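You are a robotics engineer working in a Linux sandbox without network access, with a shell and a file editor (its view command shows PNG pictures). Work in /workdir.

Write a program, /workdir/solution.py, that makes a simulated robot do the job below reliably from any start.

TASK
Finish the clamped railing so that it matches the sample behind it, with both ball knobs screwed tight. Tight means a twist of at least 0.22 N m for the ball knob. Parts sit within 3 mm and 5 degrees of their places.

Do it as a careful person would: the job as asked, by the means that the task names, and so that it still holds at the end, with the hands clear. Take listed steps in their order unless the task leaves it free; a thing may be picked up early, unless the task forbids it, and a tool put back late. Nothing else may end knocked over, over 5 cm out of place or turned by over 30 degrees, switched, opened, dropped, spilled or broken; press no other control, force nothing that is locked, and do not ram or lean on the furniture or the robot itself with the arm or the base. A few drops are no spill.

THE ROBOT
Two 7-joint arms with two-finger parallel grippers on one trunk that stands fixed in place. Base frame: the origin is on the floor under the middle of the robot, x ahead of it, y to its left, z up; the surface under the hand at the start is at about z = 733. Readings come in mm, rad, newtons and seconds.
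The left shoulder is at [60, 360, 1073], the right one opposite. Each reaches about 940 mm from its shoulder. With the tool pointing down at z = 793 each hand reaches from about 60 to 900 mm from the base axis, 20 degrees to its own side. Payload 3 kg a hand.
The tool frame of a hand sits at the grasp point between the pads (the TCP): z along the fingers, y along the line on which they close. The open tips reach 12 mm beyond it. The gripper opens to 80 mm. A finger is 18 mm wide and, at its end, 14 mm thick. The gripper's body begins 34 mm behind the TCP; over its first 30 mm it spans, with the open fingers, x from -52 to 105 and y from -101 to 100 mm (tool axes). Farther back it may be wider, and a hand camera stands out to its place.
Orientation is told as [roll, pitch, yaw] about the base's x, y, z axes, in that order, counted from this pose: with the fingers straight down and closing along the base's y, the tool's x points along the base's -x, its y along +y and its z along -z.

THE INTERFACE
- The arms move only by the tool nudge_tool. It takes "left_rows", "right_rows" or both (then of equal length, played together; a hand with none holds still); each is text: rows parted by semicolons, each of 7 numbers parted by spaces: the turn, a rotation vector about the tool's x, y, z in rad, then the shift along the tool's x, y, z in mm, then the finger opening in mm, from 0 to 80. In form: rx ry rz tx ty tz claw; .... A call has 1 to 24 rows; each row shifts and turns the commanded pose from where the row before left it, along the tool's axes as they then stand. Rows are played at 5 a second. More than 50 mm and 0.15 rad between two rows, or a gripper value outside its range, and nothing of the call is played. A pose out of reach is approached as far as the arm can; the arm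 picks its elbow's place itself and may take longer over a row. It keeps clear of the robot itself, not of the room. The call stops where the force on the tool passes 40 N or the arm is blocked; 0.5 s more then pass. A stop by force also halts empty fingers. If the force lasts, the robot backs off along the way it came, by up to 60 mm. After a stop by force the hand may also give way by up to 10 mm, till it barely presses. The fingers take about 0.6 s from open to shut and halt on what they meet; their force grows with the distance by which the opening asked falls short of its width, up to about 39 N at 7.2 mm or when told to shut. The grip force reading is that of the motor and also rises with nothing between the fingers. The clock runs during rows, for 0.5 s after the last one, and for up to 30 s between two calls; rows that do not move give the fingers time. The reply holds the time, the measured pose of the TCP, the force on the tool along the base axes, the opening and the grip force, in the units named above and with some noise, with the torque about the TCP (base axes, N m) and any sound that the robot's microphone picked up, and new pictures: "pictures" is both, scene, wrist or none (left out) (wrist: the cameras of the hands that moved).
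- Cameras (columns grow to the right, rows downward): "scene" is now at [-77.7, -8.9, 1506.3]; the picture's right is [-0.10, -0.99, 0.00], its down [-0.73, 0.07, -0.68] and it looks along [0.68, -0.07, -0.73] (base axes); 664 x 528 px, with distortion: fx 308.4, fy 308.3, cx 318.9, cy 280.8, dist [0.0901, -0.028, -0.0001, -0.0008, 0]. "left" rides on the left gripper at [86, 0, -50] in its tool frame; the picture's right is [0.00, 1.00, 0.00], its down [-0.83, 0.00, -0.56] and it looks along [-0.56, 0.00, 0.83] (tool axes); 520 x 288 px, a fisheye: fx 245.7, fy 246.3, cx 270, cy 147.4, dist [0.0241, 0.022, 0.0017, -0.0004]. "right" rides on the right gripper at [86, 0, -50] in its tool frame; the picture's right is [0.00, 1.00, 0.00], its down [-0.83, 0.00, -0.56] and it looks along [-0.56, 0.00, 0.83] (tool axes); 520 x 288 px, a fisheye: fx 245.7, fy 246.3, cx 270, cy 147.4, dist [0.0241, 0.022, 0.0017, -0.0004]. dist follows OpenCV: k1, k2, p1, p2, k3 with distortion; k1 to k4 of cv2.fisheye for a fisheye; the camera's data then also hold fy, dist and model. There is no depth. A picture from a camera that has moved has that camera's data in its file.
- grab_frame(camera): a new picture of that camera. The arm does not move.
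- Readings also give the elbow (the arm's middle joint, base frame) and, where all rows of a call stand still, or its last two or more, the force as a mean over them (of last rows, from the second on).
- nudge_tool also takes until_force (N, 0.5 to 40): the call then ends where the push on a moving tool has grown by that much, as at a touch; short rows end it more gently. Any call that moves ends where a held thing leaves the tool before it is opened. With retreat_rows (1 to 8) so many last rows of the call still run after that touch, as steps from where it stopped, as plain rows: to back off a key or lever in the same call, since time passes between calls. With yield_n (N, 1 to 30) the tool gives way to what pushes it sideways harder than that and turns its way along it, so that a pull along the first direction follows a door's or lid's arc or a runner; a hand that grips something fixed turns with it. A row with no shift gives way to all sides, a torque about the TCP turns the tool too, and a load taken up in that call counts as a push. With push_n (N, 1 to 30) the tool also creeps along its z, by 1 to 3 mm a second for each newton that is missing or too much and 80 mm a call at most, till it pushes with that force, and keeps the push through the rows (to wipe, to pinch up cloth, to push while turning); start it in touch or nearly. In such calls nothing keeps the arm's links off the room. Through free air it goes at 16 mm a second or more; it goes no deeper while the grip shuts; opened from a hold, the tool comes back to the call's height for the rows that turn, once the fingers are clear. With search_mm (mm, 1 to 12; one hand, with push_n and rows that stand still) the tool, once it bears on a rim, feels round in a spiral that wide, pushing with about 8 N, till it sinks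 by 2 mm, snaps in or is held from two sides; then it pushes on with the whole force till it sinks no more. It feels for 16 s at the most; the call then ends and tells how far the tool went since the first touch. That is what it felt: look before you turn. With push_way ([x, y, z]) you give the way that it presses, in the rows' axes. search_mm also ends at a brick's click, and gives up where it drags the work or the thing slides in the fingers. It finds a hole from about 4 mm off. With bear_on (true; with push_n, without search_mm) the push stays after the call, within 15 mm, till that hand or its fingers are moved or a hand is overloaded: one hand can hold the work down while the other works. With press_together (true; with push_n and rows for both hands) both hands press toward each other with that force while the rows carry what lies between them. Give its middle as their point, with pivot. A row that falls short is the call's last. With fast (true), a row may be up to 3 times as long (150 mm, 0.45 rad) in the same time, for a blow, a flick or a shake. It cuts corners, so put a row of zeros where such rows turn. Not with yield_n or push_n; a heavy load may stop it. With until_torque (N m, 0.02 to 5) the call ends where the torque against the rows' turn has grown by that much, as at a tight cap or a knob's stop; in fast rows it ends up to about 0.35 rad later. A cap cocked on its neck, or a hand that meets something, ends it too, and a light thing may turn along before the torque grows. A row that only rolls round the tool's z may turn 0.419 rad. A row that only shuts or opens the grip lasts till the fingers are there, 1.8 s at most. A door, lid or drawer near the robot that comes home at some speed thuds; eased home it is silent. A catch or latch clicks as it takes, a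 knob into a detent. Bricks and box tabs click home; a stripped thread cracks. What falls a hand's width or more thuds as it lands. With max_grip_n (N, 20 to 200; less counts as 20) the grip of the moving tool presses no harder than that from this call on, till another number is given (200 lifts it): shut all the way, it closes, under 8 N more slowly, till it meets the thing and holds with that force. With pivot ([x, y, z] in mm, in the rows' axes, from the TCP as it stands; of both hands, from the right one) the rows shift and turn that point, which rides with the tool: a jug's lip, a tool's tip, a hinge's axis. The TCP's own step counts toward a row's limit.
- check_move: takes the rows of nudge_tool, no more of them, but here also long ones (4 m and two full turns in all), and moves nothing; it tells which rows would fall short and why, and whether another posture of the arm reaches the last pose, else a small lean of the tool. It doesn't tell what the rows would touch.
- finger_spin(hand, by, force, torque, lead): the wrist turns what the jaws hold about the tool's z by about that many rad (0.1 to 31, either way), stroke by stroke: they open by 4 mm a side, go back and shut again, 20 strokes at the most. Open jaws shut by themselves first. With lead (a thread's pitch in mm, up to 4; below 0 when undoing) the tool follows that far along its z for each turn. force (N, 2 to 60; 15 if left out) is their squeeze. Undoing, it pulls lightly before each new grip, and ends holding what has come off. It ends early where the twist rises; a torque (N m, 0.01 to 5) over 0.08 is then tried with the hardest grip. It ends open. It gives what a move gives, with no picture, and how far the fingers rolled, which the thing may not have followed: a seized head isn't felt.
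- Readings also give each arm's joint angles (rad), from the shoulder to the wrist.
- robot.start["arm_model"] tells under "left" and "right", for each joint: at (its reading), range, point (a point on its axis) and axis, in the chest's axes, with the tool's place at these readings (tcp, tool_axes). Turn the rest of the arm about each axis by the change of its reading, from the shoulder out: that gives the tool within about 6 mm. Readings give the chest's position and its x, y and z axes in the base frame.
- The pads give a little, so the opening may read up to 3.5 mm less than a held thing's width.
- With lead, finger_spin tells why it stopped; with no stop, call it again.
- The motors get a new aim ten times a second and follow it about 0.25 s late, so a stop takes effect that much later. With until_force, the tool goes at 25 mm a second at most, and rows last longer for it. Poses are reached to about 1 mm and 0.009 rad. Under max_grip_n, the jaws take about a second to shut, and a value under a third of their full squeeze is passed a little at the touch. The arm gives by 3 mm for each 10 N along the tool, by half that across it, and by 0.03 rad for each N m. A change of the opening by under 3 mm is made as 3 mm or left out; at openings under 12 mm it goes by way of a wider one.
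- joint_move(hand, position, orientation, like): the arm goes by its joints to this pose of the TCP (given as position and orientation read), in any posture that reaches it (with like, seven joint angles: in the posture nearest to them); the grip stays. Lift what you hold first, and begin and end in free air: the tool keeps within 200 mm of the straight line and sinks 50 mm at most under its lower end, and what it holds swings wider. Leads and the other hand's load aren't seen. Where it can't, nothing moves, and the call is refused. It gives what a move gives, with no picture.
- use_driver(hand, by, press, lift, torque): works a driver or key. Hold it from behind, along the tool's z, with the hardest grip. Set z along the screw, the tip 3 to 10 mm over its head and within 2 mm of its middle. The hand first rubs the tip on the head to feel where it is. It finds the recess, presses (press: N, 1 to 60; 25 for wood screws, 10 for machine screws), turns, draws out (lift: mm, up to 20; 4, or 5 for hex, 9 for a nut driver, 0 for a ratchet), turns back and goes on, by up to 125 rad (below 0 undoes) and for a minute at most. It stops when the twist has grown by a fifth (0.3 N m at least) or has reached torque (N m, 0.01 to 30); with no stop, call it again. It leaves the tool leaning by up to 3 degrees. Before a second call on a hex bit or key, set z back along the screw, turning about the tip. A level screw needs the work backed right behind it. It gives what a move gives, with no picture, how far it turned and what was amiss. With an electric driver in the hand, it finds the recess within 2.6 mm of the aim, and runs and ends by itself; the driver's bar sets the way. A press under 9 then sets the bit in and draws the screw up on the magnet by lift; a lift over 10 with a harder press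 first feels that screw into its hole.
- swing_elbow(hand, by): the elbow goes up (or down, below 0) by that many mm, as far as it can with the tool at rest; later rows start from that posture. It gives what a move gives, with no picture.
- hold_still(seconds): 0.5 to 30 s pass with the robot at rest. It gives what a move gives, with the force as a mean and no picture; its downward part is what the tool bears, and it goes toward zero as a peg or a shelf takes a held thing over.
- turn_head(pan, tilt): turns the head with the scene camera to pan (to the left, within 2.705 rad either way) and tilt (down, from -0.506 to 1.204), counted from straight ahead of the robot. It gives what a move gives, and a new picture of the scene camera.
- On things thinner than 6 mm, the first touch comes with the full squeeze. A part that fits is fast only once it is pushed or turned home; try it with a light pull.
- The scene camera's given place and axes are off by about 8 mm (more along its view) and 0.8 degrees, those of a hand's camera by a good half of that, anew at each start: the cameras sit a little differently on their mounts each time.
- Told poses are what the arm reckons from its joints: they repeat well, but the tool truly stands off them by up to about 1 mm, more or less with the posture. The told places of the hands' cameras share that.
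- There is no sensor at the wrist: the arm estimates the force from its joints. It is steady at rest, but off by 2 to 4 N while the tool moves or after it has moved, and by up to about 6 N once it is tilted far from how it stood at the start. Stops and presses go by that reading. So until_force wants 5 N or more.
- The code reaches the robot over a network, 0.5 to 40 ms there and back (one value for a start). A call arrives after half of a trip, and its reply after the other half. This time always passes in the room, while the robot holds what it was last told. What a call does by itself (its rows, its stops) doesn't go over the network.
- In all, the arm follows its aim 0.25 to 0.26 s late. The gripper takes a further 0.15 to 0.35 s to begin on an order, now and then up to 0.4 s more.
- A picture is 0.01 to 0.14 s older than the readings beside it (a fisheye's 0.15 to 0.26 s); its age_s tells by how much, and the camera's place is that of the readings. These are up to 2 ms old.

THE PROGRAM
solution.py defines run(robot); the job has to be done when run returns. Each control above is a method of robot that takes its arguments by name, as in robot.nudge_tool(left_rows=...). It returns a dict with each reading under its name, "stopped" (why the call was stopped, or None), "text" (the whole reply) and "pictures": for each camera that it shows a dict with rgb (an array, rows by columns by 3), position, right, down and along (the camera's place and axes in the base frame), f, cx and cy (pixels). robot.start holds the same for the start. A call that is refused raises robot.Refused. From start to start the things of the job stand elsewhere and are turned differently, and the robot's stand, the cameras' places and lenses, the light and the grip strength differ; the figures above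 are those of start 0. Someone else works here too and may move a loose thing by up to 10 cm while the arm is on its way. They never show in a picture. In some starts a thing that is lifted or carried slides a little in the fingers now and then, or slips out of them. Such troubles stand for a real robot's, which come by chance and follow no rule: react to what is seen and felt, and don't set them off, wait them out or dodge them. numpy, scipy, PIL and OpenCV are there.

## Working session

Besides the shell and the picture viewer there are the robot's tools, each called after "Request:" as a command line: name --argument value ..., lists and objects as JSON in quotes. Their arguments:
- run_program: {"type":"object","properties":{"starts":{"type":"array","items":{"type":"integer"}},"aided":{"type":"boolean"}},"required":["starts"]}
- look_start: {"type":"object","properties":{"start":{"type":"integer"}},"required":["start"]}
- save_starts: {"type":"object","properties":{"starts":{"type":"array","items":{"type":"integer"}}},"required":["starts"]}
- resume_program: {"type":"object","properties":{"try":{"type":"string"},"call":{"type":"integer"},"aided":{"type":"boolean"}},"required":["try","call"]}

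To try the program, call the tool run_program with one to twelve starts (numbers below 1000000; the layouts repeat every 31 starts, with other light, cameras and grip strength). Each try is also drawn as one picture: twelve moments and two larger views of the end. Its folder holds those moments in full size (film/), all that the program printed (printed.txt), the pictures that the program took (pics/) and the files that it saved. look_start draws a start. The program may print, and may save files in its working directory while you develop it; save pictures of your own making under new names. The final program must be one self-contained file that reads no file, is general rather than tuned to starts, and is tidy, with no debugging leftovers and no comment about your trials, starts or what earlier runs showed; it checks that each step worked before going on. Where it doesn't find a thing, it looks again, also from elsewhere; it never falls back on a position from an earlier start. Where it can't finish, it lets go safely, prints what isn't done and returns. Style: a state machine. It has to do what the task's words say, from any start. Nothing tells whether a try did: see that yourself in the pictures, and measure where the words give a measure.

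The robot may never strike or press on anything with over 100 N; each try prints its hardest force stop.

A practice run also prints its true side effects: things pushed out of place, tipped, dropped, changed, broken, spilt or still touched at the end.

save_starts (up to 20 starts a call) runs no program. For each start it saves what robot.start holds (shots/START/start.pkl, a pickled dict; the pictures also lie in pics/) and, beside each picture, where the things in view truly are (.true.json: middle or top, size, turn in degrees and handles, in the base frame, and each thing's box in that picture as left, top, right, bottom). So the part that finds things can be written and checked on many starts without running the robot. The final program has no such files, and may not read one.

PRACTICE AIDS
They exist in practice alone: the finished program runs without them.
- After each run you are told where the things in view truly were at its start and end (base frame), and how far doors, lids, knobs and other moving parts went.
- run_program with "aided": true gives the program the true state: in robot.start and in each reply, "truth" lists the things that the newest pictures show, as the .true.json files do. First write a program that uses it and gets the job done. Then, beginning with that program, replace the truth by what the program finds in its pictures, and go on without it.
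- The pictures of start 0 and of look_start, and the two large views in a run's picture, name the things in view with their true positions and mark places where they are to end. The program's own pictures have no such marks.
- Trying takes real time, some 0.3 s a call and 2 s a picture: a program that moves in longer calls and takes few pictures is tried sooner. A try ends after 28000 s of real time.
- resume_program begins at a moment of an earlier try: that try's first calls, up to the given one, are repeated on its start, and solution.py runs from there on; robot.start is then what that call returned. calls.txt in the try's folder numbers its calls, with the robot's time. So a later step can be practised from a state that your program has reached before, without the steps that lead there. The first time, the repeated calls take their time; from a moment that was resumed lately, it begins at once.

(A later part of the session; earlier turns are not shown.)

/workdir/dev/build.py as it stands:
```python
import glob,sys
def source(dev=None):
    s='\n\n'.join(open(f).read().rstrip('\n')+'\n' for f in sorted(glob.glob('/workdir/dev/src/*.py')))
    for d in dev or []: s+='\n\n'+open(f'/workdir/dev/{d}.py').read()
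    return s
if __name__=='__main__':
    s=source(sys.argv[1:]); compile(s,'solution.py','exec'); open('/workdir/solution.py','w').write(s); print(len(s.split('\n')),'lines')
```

```bash
cd /workdir/dev; cat src/04* src/05*
```

```text
# ---------------------------------------------------------------- finding things

def tint_at(views, points, colour):
    """How much some points show a colour, in each view; and in which views they can be seen."""
    shown, seen = [], []
    for view in views:
        pixels, inside = view.project(points)
        shown.append(view.sample(pixels, view.tinted(colour)))
        seen.append(inside)
    return np.array(shown), np.array(seen)


def distinct_best(poses, scores, count, apart):
    best = []
    for k in np.argsort(-scores)[:4000]:
        if all(np.linalg.norm(place(poses[k]) - place(other)) > apart for other in best):
            best.append(poses[k])
        if len(best) == count:
            break
    return best


def likely_poses(views, poses, inside, outside, colour, count):
    """The poses at which some points of a thing show its colour most, and points beside it least."""
    shown, seen = tint_at(views, carried(poses, np.concatenate([inside, outside])), colour)
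    mean = (shown * seen).sum(0) / (seen.sum(0) + 0.2)
    return distinct_best(poses, mean[:, :len(inside)].mean(1) - mean[:, len(inside):].mean(1), count, 25)


def crosswise_poses(xs, ys, height):
    x, y, yaw = grid(xs, ys, np.radians(np.arange(60, 121, 6))).T
    return pose(np.stack([x, y, 0 * x + height], 1), yawed(yaw))


FRAME_INSIDE = np.concatenate([grid(np.arange(-140, 141, 56), [0], [-8]), grid([-POST_X, POST_X], [0], [30, 80, 130])])
FRAME_OUTSIDE = np.concatenate([grid([-215, -140, 140, 215], [0], [70, 125]), grid([-120, 0, 120], [45], [-FRAME_FOOT])])


def find_frame(view):
    """The frame's pose in a picture of the whole table, or None."""
    height = TABLE + FRAME_FOOT
    poses = crosswise_poses(np.arange(500, 900, 12), np.arange(-600, 601, 12), height)
    fits = [fit_shape(FRAME, guess, [view], [], level_prior(height), (20, 14, 9, 6))
            for guess in likely_poses([view], poses, FRAME_INSIDE, FRAME_OUTSIDE, "brown", 5)]
    best = max(fits, key=lambda fit: fit.support)
    return best.pose if best.support > 0.55 and best.count > 100 else None


def find_sample(views, frame):
    """The pose of the finished railing that stands behind the frame, or None."""
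    height = TABLE + SAMPLE_FOOT
    x, y, _ = place(frame)
    poses = crosswise_poses(x + np.arange(130, 450, 12), y + np.arange(-350, 351, 12), height)
    inside = np.concatenate([FRAME_INSIDE, grid(np.arange(-160, 161, 64), [0], [163]), grid([-POST_X, POST_X], [0], [204])])
    outside = np.concatenate([grid([-222, -145, 145, 222], [0], [80, 115]), grid([-120, 0, 120], [0], [205])])
    fits = [fit_shape(SAMPLE, guess, views, [Thing(FRAME, frame)], level_prior(height, give=2), (18, 12, 7, 4))
            for guess in likely_poses(views[:1], poses, inside, outside, "brown", 3)]
    best = max(fits, key=lambda fit: fit.support)
    return best.pose if best.support > 0.45 else None


def read_sample(views, sample, boxes):
    """The shape of the sample's baluster in each slot and whether its foot is down; None if unclear."""
    def share(points, colour):
        shown, seen = tint_at(views, points, colour)
        weights = np.array([inside * ~hidden(view.eye, points, joined(boxes, view.robot_boxes)) / view.mm_per_pixel(points) ** 2
                            * (abs(unit(view.eye - points[0]) @ sample[:3, 0]) < 0.6) for view, inside in zip(views, seen)])
        return (shown * weights).sum() / weights.sum() if weights.sum() > 0.2 else np.nan

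    pattern = []
    for x in SLOT_X:
        middle = carried(sample, grid([x], [0], np.arange(40, 101, 10)))
        brown, teal = share(middle, "brown"), share(middle, "teal")
        low, high = (share(carried(sample, grid([x - 12.5, x + 12.5], [0], 75 + s + np.arange(-8, 9, 4))), "brown") for s in (-31, 31))
        if teal > brown + 0.3:
            pattern.append((BOBBIN, True))
        elif brown > teal + 0.3 and abs(low - high) > 0.2:
            pattern.append((VASE, low > high))
        else:
            return None
    return pattern


def settle(shape, guess, views, others, reaches=(12, 7, 4, 2.5)):
    """Fits a loose part: as resting on the table, unless its edges show that it is propped up or tilted."""
    free = fit_shape(shape, guess, views, others, near_prior(guess, 15, 0.3), reaches)
    if shape in LYING and abs(guess[2, 2]) < 0.7:
        height, rise = LYING[shape]
    else:
        height, rise = STANDING.get(shape, guess[2, 3] - TABLE), 1
    level = fit_shape(shape, guess if free.support < 0.6 else free.pose, views, others, level_prior(TABLE + height, rise), reaches[1:])
    sunk = carried(free.pose, shape.cloud)[:, 2].min() < TABLE - 2.5
    return level if sunk or level.count >= 0.93 * free.count else free


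class TableMap:
    """The colours that some views show just above the table, without the things already known."""
    CELL, HEIGHT = 3.0, TABLE + 16

    def __init__(self, views, centre, known):
        self.views, self.centre, self.corner = views, centre, centre[:2] - [450, 660]
        self.size = (290, 440)
        points = grid(*[self.corner[k] + self.CELL * np.arange(self.size[k]) for k in (0, 1)], [self.HEIGHT])
        self.points = points.reshape(*self.size, 3)
        self.tints, self.weights = {colour: [] for colour in CHROMA}, []
        for view in views:
            pixels, seen = view.project(self.points)
            for colour, maps in self.tints.items():
                maps.append(view.sample(pixels, view.tinted(colour)))
            steepness = unit(view.eye - self.points)[..., 2]
            self.weights.append((seen * ramp(steepness, 0.2, 0.7) / view.mm_per_pixel(self.points)).astype(np.float32))
            self.blank(view, self.weights[-1], carried(view.robot_boxes[0], view.robot_boxes[1][:, None] * grid(*[(-1, 1)] * 3)))
        for thing in known:
            self.explain(thing)

    def blank(self, view, weights, pieces):
        eye = view.eye
        for corners in pieces:
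            if corners[:, 2].min() < eye[2] - 10:
                stretch = (eye[2] - self.HEIGHT) / np.maximum(eye[2] - corners[:, 2:], 10)
                cells = (eye[:2] + (corners[:, :2] - eye[:2]) * stretch - self.corner) / self.CELL
                hull = cv2.convexHull(np.round(cells[:, ::-1]).astype(np.int32))
                cv2.fillConvexPoly(weights, hull, 0)
                cv2.polylines(weights, [hull], True, 0, 2)

    def explain(self, thing):
        for view, weights in zip(self.views, self.weights):
            self.blank(view, weights, [carried(thing.pose, piece.corners) for piece in thing.shape.pieces])

    def evidence(self, colour):
        """From -1 where the views deny a thing of this colour to 1 where they all show one; 0 if unseen."""
        total = sum(self.weights)
        shown = sum(w * t for w, t in zip(self.weights, self.tints[colour]))
        return (2 * shown / (shown + 2.5 * (total - shown) + 1e-6) - 1) * total / (total + 0.05)

    def guesses(self, shape, colour, lying, count):
        """The resting poses at which a shape covers most of a colour and has least of it round it."""
        evidence, best, best_yaw = self.evidence(colour), np.full(self.size, -np.inf), np.zeros(self.size)
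        radius = int(np.abs(shape.skin).max() / self.CELL) + 6
        yaws = [0] if shape is KNOB else np.radians(np.arange(0, 360, 6) if shape is VASE else np.arange(0, 180, 4))
        for yaw in yaws:
            body, at = np.zeros((2 * radius + 1,) * 2, np.float32), resting(shape, 0, 0, yaw, lying)
            for piece in shape.pieces:
                if piece.colour == colour:
                    cells = carried(at, piece.corners)[:, 1::-1] / self.CELL + radius
                    cv2.fillConvexPoly(body, cv2.convexHull(np.round(cells).astype(np.int32)), 1)
            ring = cv2.dilate(body, np.ones((9, 9))) - cv2.dilate(body, np.ones((3, 3)))
            score = cv2.filter2D(evidence, -1, body / body.sum() - 0.5 * ring / ring.sum(), borderType=cv2.BORDER_CONSTANT)
            best_yaw[score > best], best = yaw, np.maximum(best, score)
        near = np.flatnonzero(best > 0.15)
        if not len(near):
            return []
        x, y, _ = self.points.reshape(-1, 3)[near].T
        return distinct_best(resting(shape, x, y, best_yaw.ravel()[near], lying), best.ravel()[near], count, 30)

    def standing_guesses(self, colour, height, count, known):
        """Places where a baluster of this colour may stand with its middle at a height."""
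        feet = self.points[::2, ::2] * [1, 1, 0] + height * UP
        shown, seen = tint_at(self.views, feet[:, :, None] + grid([0], [0], [-55, -22, 0, 22, 65]), colour)
        score = ((shown * seen).sum(0) / (seen.sum(0) + 0.5)).mean(-1)
        score -= 1.5 * cv2.GaussianBlur(score, (0, 0), 6)
        taken = Terrain(known).room(feet.reshape(-1, 1, 3)) < 12
        return distinct_best(pose(feet.reshape(-1, 3)), np.where(taken, -1, score.ravel()), count, 30)


def unexplained(view, colour, known):
    """An image that is 1 where a colour shows that no known thing has, 0 on the known things, and -1 elsewhere."""
    shown = view.tinted(colour)
    votes, alike = 2 * shown - 1, np.zeros_like(shown)
    covered = alike.copy()
    for thing, piece in ((thing, piece) for thing in known for piece in thing.shape.pieces):
        pixels, seen = view.project(carried(thing.pose, piece.edges[:, 0]))
        if seen.any():
            cv2.fillConvexPoly(alike if piece.colour in (colour, "other") else covered, cv2.convexHull(pixels[seen].astype(np.int32)), 1)
    return np.maximum(votes, covered - 1) * (1 - cv2.dilate(alike, np.ones((5, 5))))


def leaning_guesses(views, shape, centre, known):
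    """Poses of a baluster that leans on something: along lines of points that the views agree to show in its colour."""
    cell, size, corner = 6, (100, 160, 18), np.array([centre[0] - 330, centre[1] - 480, TABLE + 10])
    points = corner + cell * grid(*map(np.arange, size))
    total, weight = np.zeros((2, len(points)))
    for view in views:
        pixels, seen = view.project(points)
        votes = seen * view.sample(pixels, unexplained(view, shape.colours[-1], known))
        total, weight = total + votes, weight + np.abs(votes)
    evidence = total / (weight + 1)
    yaw, rise = np.radians(grid(np.arange(0, 360, 8), (0, 8, 16, 24, 34, 46, 60))).T
    ways = yawed(yaw) @ turn(np.outer(np.pi / 2 - rise, [0, 1, 0]))
    poses = pose(points[np.argsort(-evidence)[:300], None], ways).reshape(-1, 4, 4)
    cells = np.round((carried(poses, grid([0], [0], [-88, 88, *range(-70, 71, 14)])) - corner) / cell).astype(int)
    along = evidence[np.ravel_multi_index(np.moveaxis(cells, -1, 0), size, mode="clip")]
    best = distinct_best(poses, along[:, 2:].mean(1) - 0.15 * along[:, :2].sum(1), 3, 12)
    return best + [guess @ pose(rotation=turn([np.pi, 0, 0])) for guess in best if shape is VASE]


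def overlaps(shape, at, things):
    """Whether the core of a part at this pose would lie inside other things."""
    boxes, halves = solids(things)
    inner = carried(inverse(boxes), carried(at, place(shape.middles)))
    return (np.abs(inner) < halves[:, None] - 3).all(-1).any(0).mean() > 0.2


def trusted(fit):
    return fit.support > 0.55 and fit.count >= 25


def guesses_for(shape, table, known):
    """Poses at which to try a shape, in each way in which it can rest."""
    colour = shape.colours[-1]
    if shape is BOBBIN:
        yield from table.standing_guesses(colour, TABLE + STANDING[BOBBIN], 3, known)
    guesses = table.guesses(shape, colour, shape in BALUSTERS, 3)
    yield from guesses
    if shape is VASE:
        yield from (pose(place(g), yawed(np.pi) @ axes(g)) for g in guesses)
    if shape is KNOB:
        yield from (resting(KNOB, *place(g)[:2], yaw, True) for g in guesses[:2] for yaw in np.arange(6) * np.pi / 3)
    if shape in BALUSTERS:
        yield from leaning_guesses(table.views, shape, table.centre, known)


def nearest_views(views, position, count=7):
    return sorted(views, key=lambda view: np.linalg.norm(view.eye - position) + 1e4 * (not view.project(position)[1]))[:count]


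def find_parts(views, frame, known, wanted):
    """Finds things of the wanted shapes on the table, the plainest first; the short rack would also fit on the long one."""
    table, found, wanted = TableMap(views, place(frame), known), [], list(wanted)
    for least, shape in itertools.product((0.75, 0.55, 0.55), (BOBBIN, LONG_RACK, SHORT_RACK, RAIL, KNOB, VASE)):
        while shape in wanted and not (shape is SHORT_RACK and LONG_RACK in wanted):
            fits = []
            for guess in guesses_for(shape, table, known + found):
                fit = settle(shape, guess, nearest_views(views, place(guess)), known + found)
                if trusted(fit) and fit.support > least and not overlaps(shape, fit.pose, known + found):
                    fits.append(fit)
                    if shape not in (VASE, KNOB) or fit.support > 0.85:
                        break
            if not fits:
                break
            found.append(Thing(shape, max(fits, key=lambda fit: fit.support).pose))
            table.explain(found[-1])
            wanted.remove(shape)
    return found
# ---------------------------------------------------------------- room to move in

LINK_GAP = 6.0


class Terrain:
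    """The heights of things over the table, once for each of several margins round them."""
    MARGINS = np.array([1, 2.5, 4, 7, 12, 20, 35])
    CORNER, CELLS = np.array([200, -1000]), np.array([1000, 1900])

    def __init__(self, things):
        self.boxes = solids(things)
        self.heights = np.full((len(self.MARGINS), *self.CELLS), 15, np.uint16)
        ring = yawed(np.linspace(0, 2 * np.pi, 16, endpoint=False))[:, :2, 0]
        corners = [carried(t.pose, piece.corners) for t in things for piece in t.shape.pieces]
        for points in sorted(corners, key=lambda c: c[:, 2].max()):
            foot = cv2.convexHull((points[:, :2] - self.CORNER).astype(np.float32))
            for margin, layer in zip(self.MARGINS, self.heights):
                wide = (foot + (margin - 0.5) * ring).reshape(-1, 2)[:, ::-1]
                height = 10 * max(points[:, 2].max() - TABLE + margin, 1.5)
                cv2.fillConvexPoly(layer, cv2.convexHull(np.round(wide * 8).astype(np.int32)), height, shift=3)

    def room(self, clouds):
        """The widest margin that each cloud of points keeps from the things; 0 where it touches."""
        cells = np.clip(np.round(clouds[..., :2] - self.CORNER).astype(np.int32), 0, self.CELLS - 1)
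        index = (cells[..., 0] * self.CELLS[1] + cells[..., 1]).reshape(-1, clouds.shape[-2])
        heights = 10 * (clouds[..., 2] - TABLE).reshape(index.shape)
        room, left = np.zeros(len(index)), np.arange(len(index))
        for margin, layer in zip(self.MARGINS, self.heights):
            left = left[(heights[left] > layer.ravel()[index[left]]).all(1)]
            room[left] = margin
        return room.reshape(clouds.shape[:-2])

    def link_room(self, links):
        """How far the balls that stand for an arm's links keep from the things and the table."""
        room = links[..., 2] - TABLE
        for box, half in zip(*self.boxes):
            if box[2, 3] + np.abs(box[2, :3]) @ half > links[..., 2].min(initial=np.inf) - 100:
                outside = np.maximum(np.abs((links - place(box)) @ axes(box)) - half, 0)
                room = np.minimum(room, np.linalg.norm(outside, axis=-1))
        return (room - Arm.BALLS[:, -1]).min(-1)


# ---------------------------------------------------------------- an arm

class Arm:
    """Predicts the postures that the arm takes when its tool is led along a path."""
    NEUTRAL = np.array([0, -0.2, 0, 2.2, 0, 1.15, 0])
    STRETCHED_ELBOW = 0.62
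    # Offsets from the wrist toward the elbow, the bulge of the forearm, the tool's axis and its tip; radius.
    BALLS = np.array([(384, 0, 0, 0, 65), (300, 0, 0, 0, 62), (230, 0, 0, 0, 60), (170, 25, 0, 0, 58), (110, 65, 0, 0, 48),
                      (55, 82, 0, 0, 46), (0, 85, 0, 0, 54), (0, 40, 0, 0, 52), (0, 0, 0, 0, 52), (0, 0, 44, 0, 50),
                      (0, 0, 88, -40, 48), (0, 0, 88, 10, 50), (0, 0, 88, 60, 48)])

    def __init__(self, model, chest):
        self.zero, self.limits = np.array(model["at"]), np.array(model["range"])
        self.limits[3, 0] = self.STRETCHED_ELBOW
        self.points = carried(chest, np.array(model["point"]))
        self.axes = unit(np.array(model["axis"]) @ axes(chest).T)
        self.tool = chest @ pose(model["tcp"], np.array(model["tool_axes"]).T)
        self.skews = np.cross(np.eye(3), self.axes[:, None])
        self.shoulder = self.points[0]
        self.neutral = np.append(self.NEUTRAL[:6], self.limits[6].mean())
        tool, _, joint_axes = self.forward(self.neutral[None])
        self.middle_yaw = np.arctan2(-tool[0, 1, 0], -tool[0, 0, 0])
        self.yaw_signs = np.sign(joint_axes[0, [0, 6], 2])

    def forward(self, joints):
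        """Tool poses, and a point on and the direction of each joint's axis."""
        rotation, shift = np.tile(np.eye(3), (len(joints), 1, 1)), np.zeros((len(joints), 3))
        points, directions = np.empty((2, len(joints), 7, 3))
        angles = (joints - self.zero).T[:, :, None, None]
        for k, (skew, sine, cosine) in enumerate(zip(self.skews, np.sin(angles), np.cos(angles))):
            points[:, k], directions[:, k] = rotation @ self.points[k] + shift, rotation @ self.axes[k]
            rotation = rotation @ (np.eye(3) + sine * skew + (1 - cosine) * (skew @ skew))
            shift = points[:, k] - rotation @ self.points[k]
        return pose(shift, rotation) @ self.tool, points, directions

    def approach(self, joints, goals, rounds):
        """Least joint motion toward the goal poses; also gives how far off they remain, in mm."""
        for _ in range(rounds):
            tools, points, directions = self.forward(joints)
            twist = np.cross(axes(tools), axes(goals), axis=1).sum(2) / 2
            error = np.concatenate([(place(goals) - place(tools)) / 1000, twist], 1)
            slopes = np.concatenate([np.cross(directions, place(tools)[:, None] - points) / 1000, directions], 2)
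            damped = np.swapaxes(slopes, 1, 2) @ slopes + 2e-5 * np.eye(6)
            step = (slopes @ np.linalg.solve(damped, error[..., None]))[..., 0]
            joints = joints + step / np.maximum(1, np.abs(step).max(1, keepdims=True) / 0.35)
        return joints, np.linalg.norm(error * [1000, 1000, 1000, 200, 200, 200], axis=1)

    def slack(self, joints):
        return np.minimum(joints - self.limits[:, 0], self.limits[:, 1] - joints).min(-1)

    def links(self, joints):
        """The middles of the balls that stand for the forearm and the wrist."""
        tools, points, directions = self.forward(joints)
        wrist, tip, side = points[:, 5], tools[:, :3, 2], np.sign(self.shoulder[1])
        ways = [side * directions[:, 4], -side * directions[:, 5], unit(np.cross(tip, np.cross(place(tools) - wrist, tip))), tip]
        return wrist[:, None] + self.BALLS[:, :4] @ np.stack(ways, 1)

    def bearing(self, positions):
        return np.arctan2(positions[..., 1] - self.shoulder[1], positions[..., 0] - self.shoulder[0])

    def course(self, tools):
        """Poses as position, lean from straight down, and yaw within the wrist's range."""
        lean = shortest_turn(-UP, tools[..., :3, 2])
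        level = turn(-lean) @ axes(tools)
        middle = self.middle_yaw + self.bearing(place(tools))
        yaw = middle + wrapped(np.arctan2(-level[..., 1, 0], -level[..., 0, 0]) - middle)
        return np.concatenate([place(tools), lean[..., :2], yaw[..., None]], -1)

    def rough_yaw(self, joints, course):
        """The tool's yaw as the wrist's joints tell it, which says on which side of its range the wrist is."""
        return self.middle_yaw + self.bearing(course) + self.yaw_signs[1] * (joints[6] - self.neutral[6] + joints[4])

    @staticmethod
    def poses(course):
        lean = np.concatenate([course[..., 3:5], 0 * course[..., :1]], -1)
        return pose(course[..., :3], turn(lean) @ yawed(course[..., 5]) @ TOOL_DOWN)

    def drawn_in(self, course, height):
        """About the same yaw with the tool straight down at an easy reach, where it can roll freely."""
        out = course[..., :2] - self.shoulder[:2]
        easy = course.copy()
        easy[..., :2] = self.shoulder[:2] + unit(out) * np.clip(np.linalg.norm(out, axis=-1, keepdims=True), 400, 620)
        middle = self.middle_yaw + self.bearing(course)
        easy[..., 2], easy[..., 3:5], easy[..., 5] = height, 0, np.clip(course[..., 5], middle - 2.6, middle + 2.6)
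        return easy

    def solve(self, tools):
        """Postures for poses, as reached from the neutral one, and their slack (below 0: out of reach)."""
        goal = self.course(tools)
        easy, bearing = self.drawn_in(goal, 1000), self.bearing(goal)
        joints = np.tile(self.neutral, (len(goal), 1))
        joints[:, [0, 6]] += self.yaw_signs * np.stack([bearing, easy[:, 5] - bearing - self.middle_yaw], 1)
        for share in np.linspace(0, 1, 7):
            joints, _ = self.approach(joints, self.poses(easy + share * (goal - easy)), 2)
        joints, miss = self.approach(joints, tools, 4)
        return joints, np.where(miss < 1, self.slack(joints), -1)

    def follow(self, joints, path):
        """The postures along a path, or None where the arm cannot keep to it."""
        least, postures = min(0.02, self.slack(joints) - 0.03), [joints[None]]
        for goal in path:
            posture, miss = self.approach(postures[-1], goal[None], 3)
            if miss[0] > 3 or self.slack(posture[0]) < least or np.abs(posture - postures[-1]).max() > 0.5:
                return None
            postures.append(posture)
        return np.concatenate(postures[1:])


def steps_along(corners, stride, twist):
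    """A course through some corners, cut into steps of at most stride mm and twist rad."""
    steps = []
    for a, b in zip(corners, corners[1:]):
        spin = np.linalg.norm(b[3:5] - a[3:5]) + abs(b[5] - a[5])
        count = int(np.ceil(max(np.linalg.norm(b[:3] - a[:3]) / stride, spin / twist)))
        steps += [a + (b - a) * k / count for k in range(1, count + 1)]
    return np.array(steps or corners[-1:])


def clear_of_arm(links, tools, other_arm):
    """Whether an arm's links and hand keep away from the points along the other arm."""
    own = np.concatenate([links, carried(tools, np.array([[0, -60, -60], [0, 60, -60], [60, 0, -40]]))], 1)
    return np.linalg.norm(own[:, :, None] - other_arm, axis=-1).min((1, 2)) > 170


def find_route(arm, joints, start, goal, cloud, terrain, other_arm, pace):
    """The shortest of some ways up, over and down that the arm can follow with room all round."""
    first, last = arm.course(start), arm.course(goal)
    first[5] += 2 * np.pi * np.round((arm.rough_yaw(joints, first) - first[5]) / (2 * np.pi))
    lowest = max(first[2], last[2])

    def raised(course, height):
        return np.concatenate([course[:2], [max(height, course[2])], course[3:]])

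    ways = [[first, last]]
    for height in [lowest, lowest + 40] + [h for h in (920, 1000, 1070, 1130, 1200) if h > lowest + 60]:
        for up, down in itertools.product((height, first[2] + 40, 0), (height, last[2] + 40, 0)):
            ends = raised(first, min(up, height)), raised(last, min(down, height))
            easy = arm.drawn_in(first, height), arm.drawn_in(last, height)
            ways += [[first, ends[0], *middle, ends[1], last] for middle in ([], easy[:1], easy[1:], easy)]
    distinct = {np.round(steps_along(way, 60, 0.3), 1).tobytes(): way for way in ways}
    fallback = None
    for way in sorted(distinct.values(), key=lambda way: len(steps_along(way, 20, 0.06))):
        fine = steps_along(way, 16, 0.08)
        passing = np.minimum(*(np.abs((fine - end) * [1, 1, 0, 200, 200, 200]).max(1) for end in (first, last)))
        clouds = carried(arm.poses(fine), cloud)
        room = np.minimum(terrain.room(clouds), clouds[..., 2].min(1) - TABLE)
        if (room < np.minimum(7, passing / 4 - 1)).any():
            continue
        roomy = (room >= np.minimum(20, passing / 4 - 1)).all()
        if fallback is not None and not roomy:
            continue
        path = arm.poses(steps_along(way, *pace))
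        postures = arm.follow(joints, path)
        if postures is None:
            continue
        links = arm.links(postures)
        if (terrain.link_room(links) > LINK_GAP).all() and clear_of_arm(links, path, other_arm)[len(path) // 8:].all():
            if roomy:
                return path
            fallback = path
    return fallback
```

```bash
cd /workdir; export OMP_NUM_THREADS=1 OPENBLAS_NUM_THREADS=1; python3 dev/build.py tail_log; cd dev; (timeout 560 python3 t18.py 28 > /tmp/t18_a.txt 2>&1 &) ; timeout 560 python3 t18.py 29 30 > /tmp/t18_b.txt 2>&1; sleep 5; tail -n 5 /tmp/t18_a.txt /tmp/t18_b.txt | cut -c1-400; cat tail_log.py | head -120
```

```text
2436 lines
==> /tmp/t18_a.txt <==

==> /tmp/t18_b.txt <==
29 brr(0,15,t0)o36s0.7_ brl(71,0,t-18)o40s0.7_ brl> brl> brl_ brl> ter> ter> tor> bar> bar> DONE 19s
30 brl> brr> brl> ter> ter> tol> bar> bar_ bal> DONE 12s
import pickle as _pk, time as _tm
np.set_printoptions(suppress=True,linewidth=200,precision=1)
_LOG=[]; _V=[]; _J={}
_init=Rig.__init__
def _init2(self,robot): _J['start']=robot.start; _init(self,robot)
Rig.__init__=_init2
def _log(*a):
    t=_J['job'].rig.readings.get('time_s',0) if 'job' in _J else 0
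    with open('log.txt','a') as f: f.write(f"[{t:.0f}s c{_J.get('calls',0)}] "+' '.join(str(x) for x in a)+'\n')
def _gs(h): return f"{h.hand[0]}({h.grip.along},{np.degrees(h.grip.pitch):.0f},t{np.degrees(np.arcsin(h.tool[2,1])):.0f}{',k%.0f'%np.degrees(h.grip.skew) if h.grip.skew else ''})o{h.opening:.0f}s{h.score:.1f}"
_NAMES={FRAME:'FRAME',SAMPLE:'SAMPLE',VASE:'VASE',BOBBIN:'BOBBIN',KNOB:'KNOB',RAIL:'RAIL',LONG_RACK:'LONG_RACK',SHORT_RACK:'SHORT_RACK'}
_call=Rig.call
def _call2(self,control,**a):
    _J['calls']=_J.get('calls',0)+1
    r=_call(self,control,**a)
    if r.get('stopped') or control=='finger_spin' or r.get('sound') or r.get('sounds'):
        h=a.get('hand') or ('left' if 'left_rows' in a else 'right')
        _log('   ',control,h,{k:v for k,v in a.items() if 'rows' not in k and k!='hand'},'->',r.get('stopped'),np.array(r[h+'_position']),'F',np.array(r[h+'_contact_force']),'w',r[h+'_gripper_width'],r.get('fingers rolled',''),r.get('sound',''),r.get('sounds',''))
    return r
Rig.call=_call2
_view=Rig.view
def _view2(self,name,picture):
    v=_view(self,name,picture); v.index=len(_V)
    _V.append((name,{k:x for k,x in picture.items() if k!='rgb'},cv2.imencode('.png',np.asarray(picture['rgb']))[1],v.told,v.robot_boxes)); return v
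Rig.view=_view2
_FITS=[]
_fit=fit_shape
def fit_shape(shape,guess,views,boxes,prior,*a,**k):
    f=_fit(shape,guess,views,boxes,prior,*a,**k)
    import sys; who=sys._getframe(1).f_code.co_name
    if who in('refit','fitted','confirm','anchor','calibrate'):
        _FITS.append((_NAMES[shape],guess,f.pose,[v.index for v in views],[(_NAMES[t.shape],t.pose) for t in boxes]))
        _log(f'      fit#{len(_FITS)-1}',who,_NAMES[shape],[v.index for v in views],f'sup {f.support:.2f} n {f.count} err {f.error:.1f} moved',place(f.pose)-place(guess),f'{apart(shape,f.pose,guess):.1f}')
    return f
_gone=Scene.gone
def _gone2(self,thing,views):
    g=_gone(self,thing,views)
    if g: _FITS.append((_NAMES[thing.shape],thing.pose,thing.pose,[v.index for v in views],[(_NAMES[t.shape],t.pose) for t in self.things(thing)])); _log(f'      GONE fit#{len(_FITS)-1}',thing.shape.name,place(thing.pose),[v.index for v in views])
    return g
Scene.gone=_gone2
_glide=Rig.glide
def _glide2(self,hand,goal,*a,**k):
    import sys; r=_glide(self,hand,goal,*a,**k)
    if sys._getframe(1).f_code.co_name=='shove': _log('      glide',place(goal),'at',place(self.tool(hand)),'F',self.force(hand))
    return r
Rig.glide=_glide2
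_hi=Job.home_in
def _hi2(self):
    r=_hi(self); h=self.step.hold.hand; q=self.rig.joints(h); a=self.rig.arms[h]
    if self.step.stroke is not None or self.step.start: _log('    q',np.round(q,2).tolist(),'solve',np.round(a.solve(self.rig.tool(h)[None])[0][0],2).tolist())
    return r
Job.home_in=_hi2
_lower=Job.lower
def _lower2(self,*a):
    r=_lower(self,*a); _log('    lower ->',round(r,1)); return r
Job.lower=_lower2
def run(robot):
    job,first=restore(robot) if 'restore' in globals() else (Job(robot),'study')
    _J['job']=job; state=getattr(job,first); states=[]
    try:
        while state:
            n=state.__name__; st=job.step; t0=_tm.process_time()
            _log(n.upper(),*((st.part.shape.name,place(st.part.pose),_gs(st.hold),'seat' if st.seat else '','SWING' if st.start else '',(st.stroke[-1],st.shift) if st.stroke is not None else '') if st and n in('pick','shove','fit','lay_down') else ()))
            sc=job.scene; states.append((n,_J.get('calls',0),sc.frame,[(_NAMES[t.shape],t.pose) for t in sc.fixtures],[(_NAMES[t.shape],t.pose,t.laid) for t in sc.loose],[(s.part is not None,s.tight) for s in sc.seats],{k:x for k,x in job.rig.readings.items() if k not in('pictures','text')}))
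            try: state=state()
            except Setback as e: _log('SETBACK',e); state=job.recover(e)
            if _tm.process_time()-t0>15: _log(f'    cpu {_tm.process_time()-t0:.0f}')
    finally:
        _pk.dump({'views':_V,'fits':_FITS,'states':states,'cams':{n:(c.white,c.offset) for n,c in job.rig.cameras.items()},'start':dict(job.rig.readings,**_J['start'])},open('dump.pkl','wb'))
```

```bash
sleep 120; cat /tmp/t18_a.txt | cut -c1-400; pgrep -fa t18
```

```text
28 SHOVE[ 3. 96.]brr(37,7,t2)o0s2.7 SHOVE[-3. 96.]brl(37,36,t-0)o0s0.7 brl_ brl> brl_ brr> brl_ brl> ter> ter> tor> bar> bal> DONE 96s
```

Request:
run_program --starts '[1017,1019,1020,1005,1000,1013,1012,994]' --aided false

```text
start 1017: the program ran to its end; ended at 1453 s after 441 calls; force stops 0; side effects: none; picture: runs/028_start1017/film.png
truly, at the start (base frame, mm): brown vase baluster middle [728.0, 306.0, 749.0], turned -48.0 degrees; teal bobbin baluster middle [760.0, -410.0, 828.0], turned -90.0 degrees; brown vase baluster middle [613.0, 11.0, 749.0], turned 174.0 degrees; teal bobbin baluster middle [830.0, -410.0, 828.0], turned -90.0 degrees; brown vase baluster middle [855.0, -22.0, 749.0], turned -13.0 degrees; top rail middle [699.0, -35.0, 746.0], turned -95.0 degrees; ball knob middle [577.0, -239.0, 757.0], turned -112.0 degrees; ball knob middle [632.0, -490.0, 757.0], turned -128.0 degrees
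truly, at the end (base frame, mm): brown vase baluster middle [790.0, 12.0, 844.0], turned -177.0 degrees; teal bobbin baluster middle [790.0, -44.0, 844.0], turned -166.0 degrees; brown vase baluster middle [790.0, -100.0, 844.0], turned 28.0 degrees; teal bobbin baluster middle [790.0, -156.0, 844.0], turned -37.0 degrees; brown vase baluster middle [790.0, -212.0, 844.0], turned -178.0 degrees; top rail middle [790.0, -100.0, 932.0], turned -90.0 degrees; ball knob middle [790.0, -278.0, 969.0], turned -128.0 degrees; ball knob middle [790.0, 78.0, 969.0], turned 23.0 degrees
Setback: the brown baluster did not come up: stopped in row 5 (right hand): the held thing left the tool; the commanded pose is now the measured one.
The railing is finished and both ball knobs are tight.

start 1019: the program ran to its end; ended at 2163 s after 649 calls; force stops 0; side effects: none; picture: runs/028_start1019/film.png
truly, at the start (base frame, mm): brown vase baluster middle [668.0, 274.0, 749.0], turned 92.0 degrees; teal bobbin baluster middle [710.0, -310.0, 828.0], turned -90.0 degrees; brown vase baluster middle [508.0, 210.0, 749.0], turned 125.0 degrees; teal bobbin baluster middle [780.0, -310.0, 828.0], turned -90.0 degrees; brown vase baluster middle [811.0, 18.0, 749.0], turned 9.0 degrees; top rail middle [586.0, 30.0, 746.0], turned -88.0 degrees; ball knob middle [616.0, -264.0, 757.0], turned -95.0 degrees; ball knob middle [601.0, -362.0, 757.0], turned -142.0 degrees
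truly, at the end (base frame, mm): brown vase baluster middle [740.0, -112.0, 844.0], turned 36.0 degrees; teal bobbin baluster middle [740.0, -57.0, 844.0], turned -165.0 degrees; brown vase baluster middle [740.0, 112.0, 844.0], turned 117.0 degrees; teal bobbin baluster middle [740.0, 55.0, 844.0], turned -159.0 degrees; brown vase baluster middle [740.0, 0.0, 844.0], turned -165.0 degrees; top rail middle [740.0, 1.0, 932.0], turned -90.0 degrees; ball knob middle [740.0, 178.0, 969.0], turned -69.0 degrees; ball knob middle [740.0, -178.0, 969.0], turned -134.0 degrees
Setback: the brown baluster did not follow the fingertips.
Setback: a ball knob is not seen where it was.
The railing is finished and both ball knobs are tight.

start 1020: the program ran to its end; ended at 233 s after 114 calls; force stops 0; side effects: none; picture: runs/028_start1020/film.png
truly, at the start (base frame, mm): brown vase baluster middle [614.0, 404.0, 749.0], turned 63.0 degrees; teal bobbin baluster middle [660.0, -310.0, 828.0], turned -90.0 degrees; brown vase baluster middle [839.0, 292.0, 749.0], turned -4.0 degrees; teal bobbin baluster middle [730.0, -310.0, 828.0], turned -90.0 degrees; brown vase baluster middle [640.0, 4.0, 749.0], turned -180.0 degrees; top rail middle [566.0, 61.0, 746.0], turned -90.0 degrees; ball knob middle [572.0, -275.0, 757.0], turned -82.0 degrees; ball knob middle [488.0, -270.0, 757.0], turned -106.0 degrees
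truly, at the end (base frame, mm): brown vase baluster middle [614.0, 404.0, 749.0], turned 63.0 degrees; teal bobbin baluster middle [660.0, -310.0, 828.0], turned -90.0 degrees; brown vase baluster middle [839.0, 292.0, 749.0], turned -4.0 degrees; teal bobbin baluster middle [730.0, -310.0, 828.0], turned -90.0 degrees; brown vase baluster middle [640.0, 4.0, 749.0], turned -180.0 degrees; top rail middle [566.0, 61.0, 746.0], turned -90.0 degrees; ball knob middle [572.0, -275.0, 757.0], turned -82.0 degrees; ball knob middle [488.0, -270.0, 757.0], turned -106.0 degrees
Setback: the cameras do not agree on where the frame is.
Setback: the cameras do not agree on where the frame is.
Setback: the cameras do not agree on where the frame is.
Not done: the frame and the sample were not made out.

start 1005: the program ran to its end; ended at 1718 s after 524 calls; force stops 0; side effects: none; picture: runs/028_start1005/film.png
truly, at the start (base frame, mm): brown vase baluster middle [645.0, -76.0, 749.0], turned 176.0 degrees; teal bobbin baluster middle [660.0, -360.0, 828.0], turned -90.0 degrees; brown vase baluster middle [586.0, 5.0, 760.0], turned 117.0 degrees; teal bobbin baluster middle [730.0, -360.0, 828.0], turned -90.0 degrees; brown vase baluster middle [829.0, 71.0, 749.0], turned -76.0 degrees; top rail middle [532.0, -81.0, 746.0], turned -90.0 degrees; ball knob middle [602.0, -305.0, 757.0], turned -113.0 degrees; ball knob middle [681.0, -458.0, 757.0], turned -68.0 degrees
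truly, at the end (base frame, mm): brown vase baluster middle [690.0, 61.0, 844.0], turned 171.0 degrees; teal bobbin baluster middle [690.0, -106.0, 844.0], turned -37.0 degrees; brown vase baluster middle [690.0, -162.0, 844.0], turned 163.0 degrees; teal bobbin baluster middle [690.0, 6.0, 844.0], turned -43.0 degrees; brown vase baluster middle [689.0, -51.0, 844.0], turned -46.0 degrees; top rail middle [690.0, -50.0, 932.0], turned -90.0 degrees; ball knob middle [690.0, 128.0, 969.0], turned 40.0 degrees; ball knob middle [690.0, -228.0, 969.0], turned -46.0 degrees
Setback: the left hand did not get there: stopped in row 15 (left hand): the held thing left the tool; the commanded pose is now the measured one.
Setback: the ball knob did not come up: stopped in row 5 (left hand): the held thing left the tool; the commanded pose is now the measured one.
The railing is finished and both ball knobs are tight.

start 1000: the program ran to its end; ended at 1130 s after 352 calls; force stops 0; side effects: none; picture: runs/028_start1000/film.png
truly, at the start (base frame, mm): brown vase baluster middle [641.0, 12.0, 749.0], turned 92.0 degrees; teal bobbin baluster middle [710.0, -560.0, 828.0], turned -90.0 degrees; brown vase baluster middle [849.0, -32.0, 749.0], turned 63.0 degrees; teal bobbin baluster middle [780.0, -560.0, 828.0], turned -90.0 degrees; brown vase baluster middle [843.0, -256.0, 749.0], turned 8.0 degrees; top rail middle [595.0, -256.0, 746.0], turned -108.0 degrees; ball knob middle [556.0, -508.0, 757.0], turned -108.0 degrees; ball knob middle [588.0, -599.0, 757.0], turned -131.0 degrees
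truly, at the end (base frame, mm): brown vase baluster middle [739.0, -138.0, 844.0], turned 48.0 degrees; teal bobbin baluster middle [740.0, -306.0, 844.0], turned -24.0 degrees; brown vase baluster middle [739.0, -362.0, 844.0], turned 50.0 degrees; teal bobbin baluster middle [740.0, -194.0, 844.0], turned -31.0 degrees; brown vase baluster middle [740.0, -250.0, 844.0], turned -161.0 degrees; top rail middle [740.0, -250.0, 932.0], turned -90.0 degrees; ball knob middle [740.0, -428.0, 969.0], turned -95.0 degrees; ball knob middle [740.0, -72.0, 969.0], turned -91.0 degrees
Setback: the ball knob is no longer where it was.
The railing is finished and both ball knobs are tight.

start 1013: the program ran to its end; ended at 1171 s after 391 calls; force stops 0; side effects: none; picture: runs/028_start1013/film.png
truly, at the start (base frame, mm): brown vase baluster middle [819.0, -222.0, 749.0], turned -64.0 degrees; teal bobbin baluster middle [660.0, -710.0, 828.0], turned -90.0 degrees; brown vase baluster middle [638.0, -215.0, 749.0], turned 149.0 degrees; teal bobbin baluster middle [730.0, -710.0, 828.0], turned -90.0 degrees; brown vase baluster middle [814.0, -58.0, 749.0], turned 51.0 degrees; top rail middle [532.0, -338.0, 746.0], turned -79.0 degrees; ball knob middle [424.0, -552.0, 757.0], turned 60.0 degrees; ball knob middle [515.0, -787.0, 757.0], turned 85.0 degrees
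truly, at the end (base frame, mm): brown vase baluster middle [690.0, -512.0, 844.0], turned 52.0 degrees; teal bobbin baluster middle [690.0, -456.0, 844.0], turned -99.0 degrees; brown vase baluster middle [690.0, -400.0, 844.0], turned 84.0 degrees; teal bobbin baluster middle [690.0, -344.0, 844.0], turned -108.0 degrees; brown vase baluster middle [690.0, -288.0, 844.0], turned -104.0 degrees; top rail middle [691.0, -399.0, 932.0], turned 90.0 degrees; ball knob middle [690.0, -222.0, 969.0], turned 80.0 degrees; ball knob middle [690.0, -578.0, 969.0], turned 101.0 degrees
Setback: the brown baluster did not stay where it was laid.
Setback: the right hand did not get there: stopped in row 11 (right hand): the held thing left the tool; the commanded pose is now the measured one.
The railing is finished and both ball knobs are tight.

start 1012: the program ran to its end; ended at 235 s after 112 calls; force stops 0; side effects: none; picture: runs/028_start1012/film.png
truly, at the start (base frame, mm): brown vase baluster middle [811.0, -13.0, 749.0], turned -168.0 degrees; teal bobbin baluster middle [710.0, -460.0, 828.0], turned -90.0 degrees; brown vase baluster middle [727.0, 108.0, 749.0], turned 95.0 degrees; teal bobbin baluster middle [780.0, -460.0, 828.0], turned -90.0 degrees; brown vase baluster middle [734.0, 255.0, 749.0], turned -78.0 degrees; top rail middle [613.0, -137.0, 746.0], turned -101.0 degrees; ball knob middle [505.0, -327.0, 757.0], turned -77.0 degrees; ball knob middle [583.0, -428.0, 757.0], turned -71.0 degrees
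truly, at the end (base frame, mm): brown vase baluster middle [811.0, -13.0, 749.0], turned -168.0 degrees; teal bobbin baluster middle [710.0, -460.0, 828.0], turned -90.0 degrees; brown vase baluster middle [727.0, 108.0, 749.0], turned 95.0 degrees; teal bobbin baluster middle [780.0, -460.0, 828.0], turned -90.0 degrees; brown vase baluster middle [734.0, 255.0, 749.0], turned -78.0 degrees; top rail middle [613.0, -137.0, 746.0], turned -101.0 degrees; ball knob middle [505.0, -327.0, 757.0], turned -77.0 degrees; ball knob middle [583.0, -428.0, 757.0], turned -71.0 degrees
Setback: the cameras do not agree on where the frame is.
Setback: the cameras do not agree on where the frame is.
Setback: the cameras do not agree on where the frame is.
Not done: the frame and the sample were not made out.

start 994: the program ran to its end; ended at 225 s after 111 calls; force stops 0; side effects: none; picture: runs/028_start994/film.png
truly, at the start (base frame, mm): brown vase baluster middle [573.0, 61.0, 749.0], turned -162.0 degrees; teal bobbin baluster middle [760.0, -410.0, 828.0], turned -90.0 degrees; brown vase baluster middle [654.0, 141.0, 749.0], turned 63.0 degrees; teal bobbin baluster middle [830.0, -410.0, 828.0], turned -90.0 degrees; brown vase baluster middle [785.0, 309.0, 749.0], turned -146.0 degrees; top rail middle [644.0, -100.0, 746.0], turned -91.0 degrees; ball knob middle [581.0, -359.0, 757.0], turned 12.0 degrees; ball knob middle [620.0, -459.0, 757.0], turned -52.0 degrees
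truly, at the end (base frame, mm): brown vase baluster middle [573.0, 61.0, 749.0], turned -162.0 degrees; teal bobbin baluster middle [760.0, -410.0, 828.0], turned -90.0 degrees; brown vase baluster middle [654.0, 141.0, 749.0], turned 63.0 degrees; teal bobbin baluster middle [830.0, -410.0, 828.0], turned -90.0 degrees; brown vase baluster middle [785.0, 309.0, 749.0], turned -146.0 degrees; top rail middle [644.0, -100.0, 746.0], turned -91.0 degrees; ball knob middle [581.0, -359.0, 757.0], turned 12.0 degrees; ball knob middle [620.0, -459.0, 757.0], turned -52.0 degrees
Setback: the cameras do not agree on where the frame is.
Setback: the cameras do not agree on where the frame is.
Setback: the cameras do not agree on where the frame is.
Not done: the frame and the sample were not made out.
```

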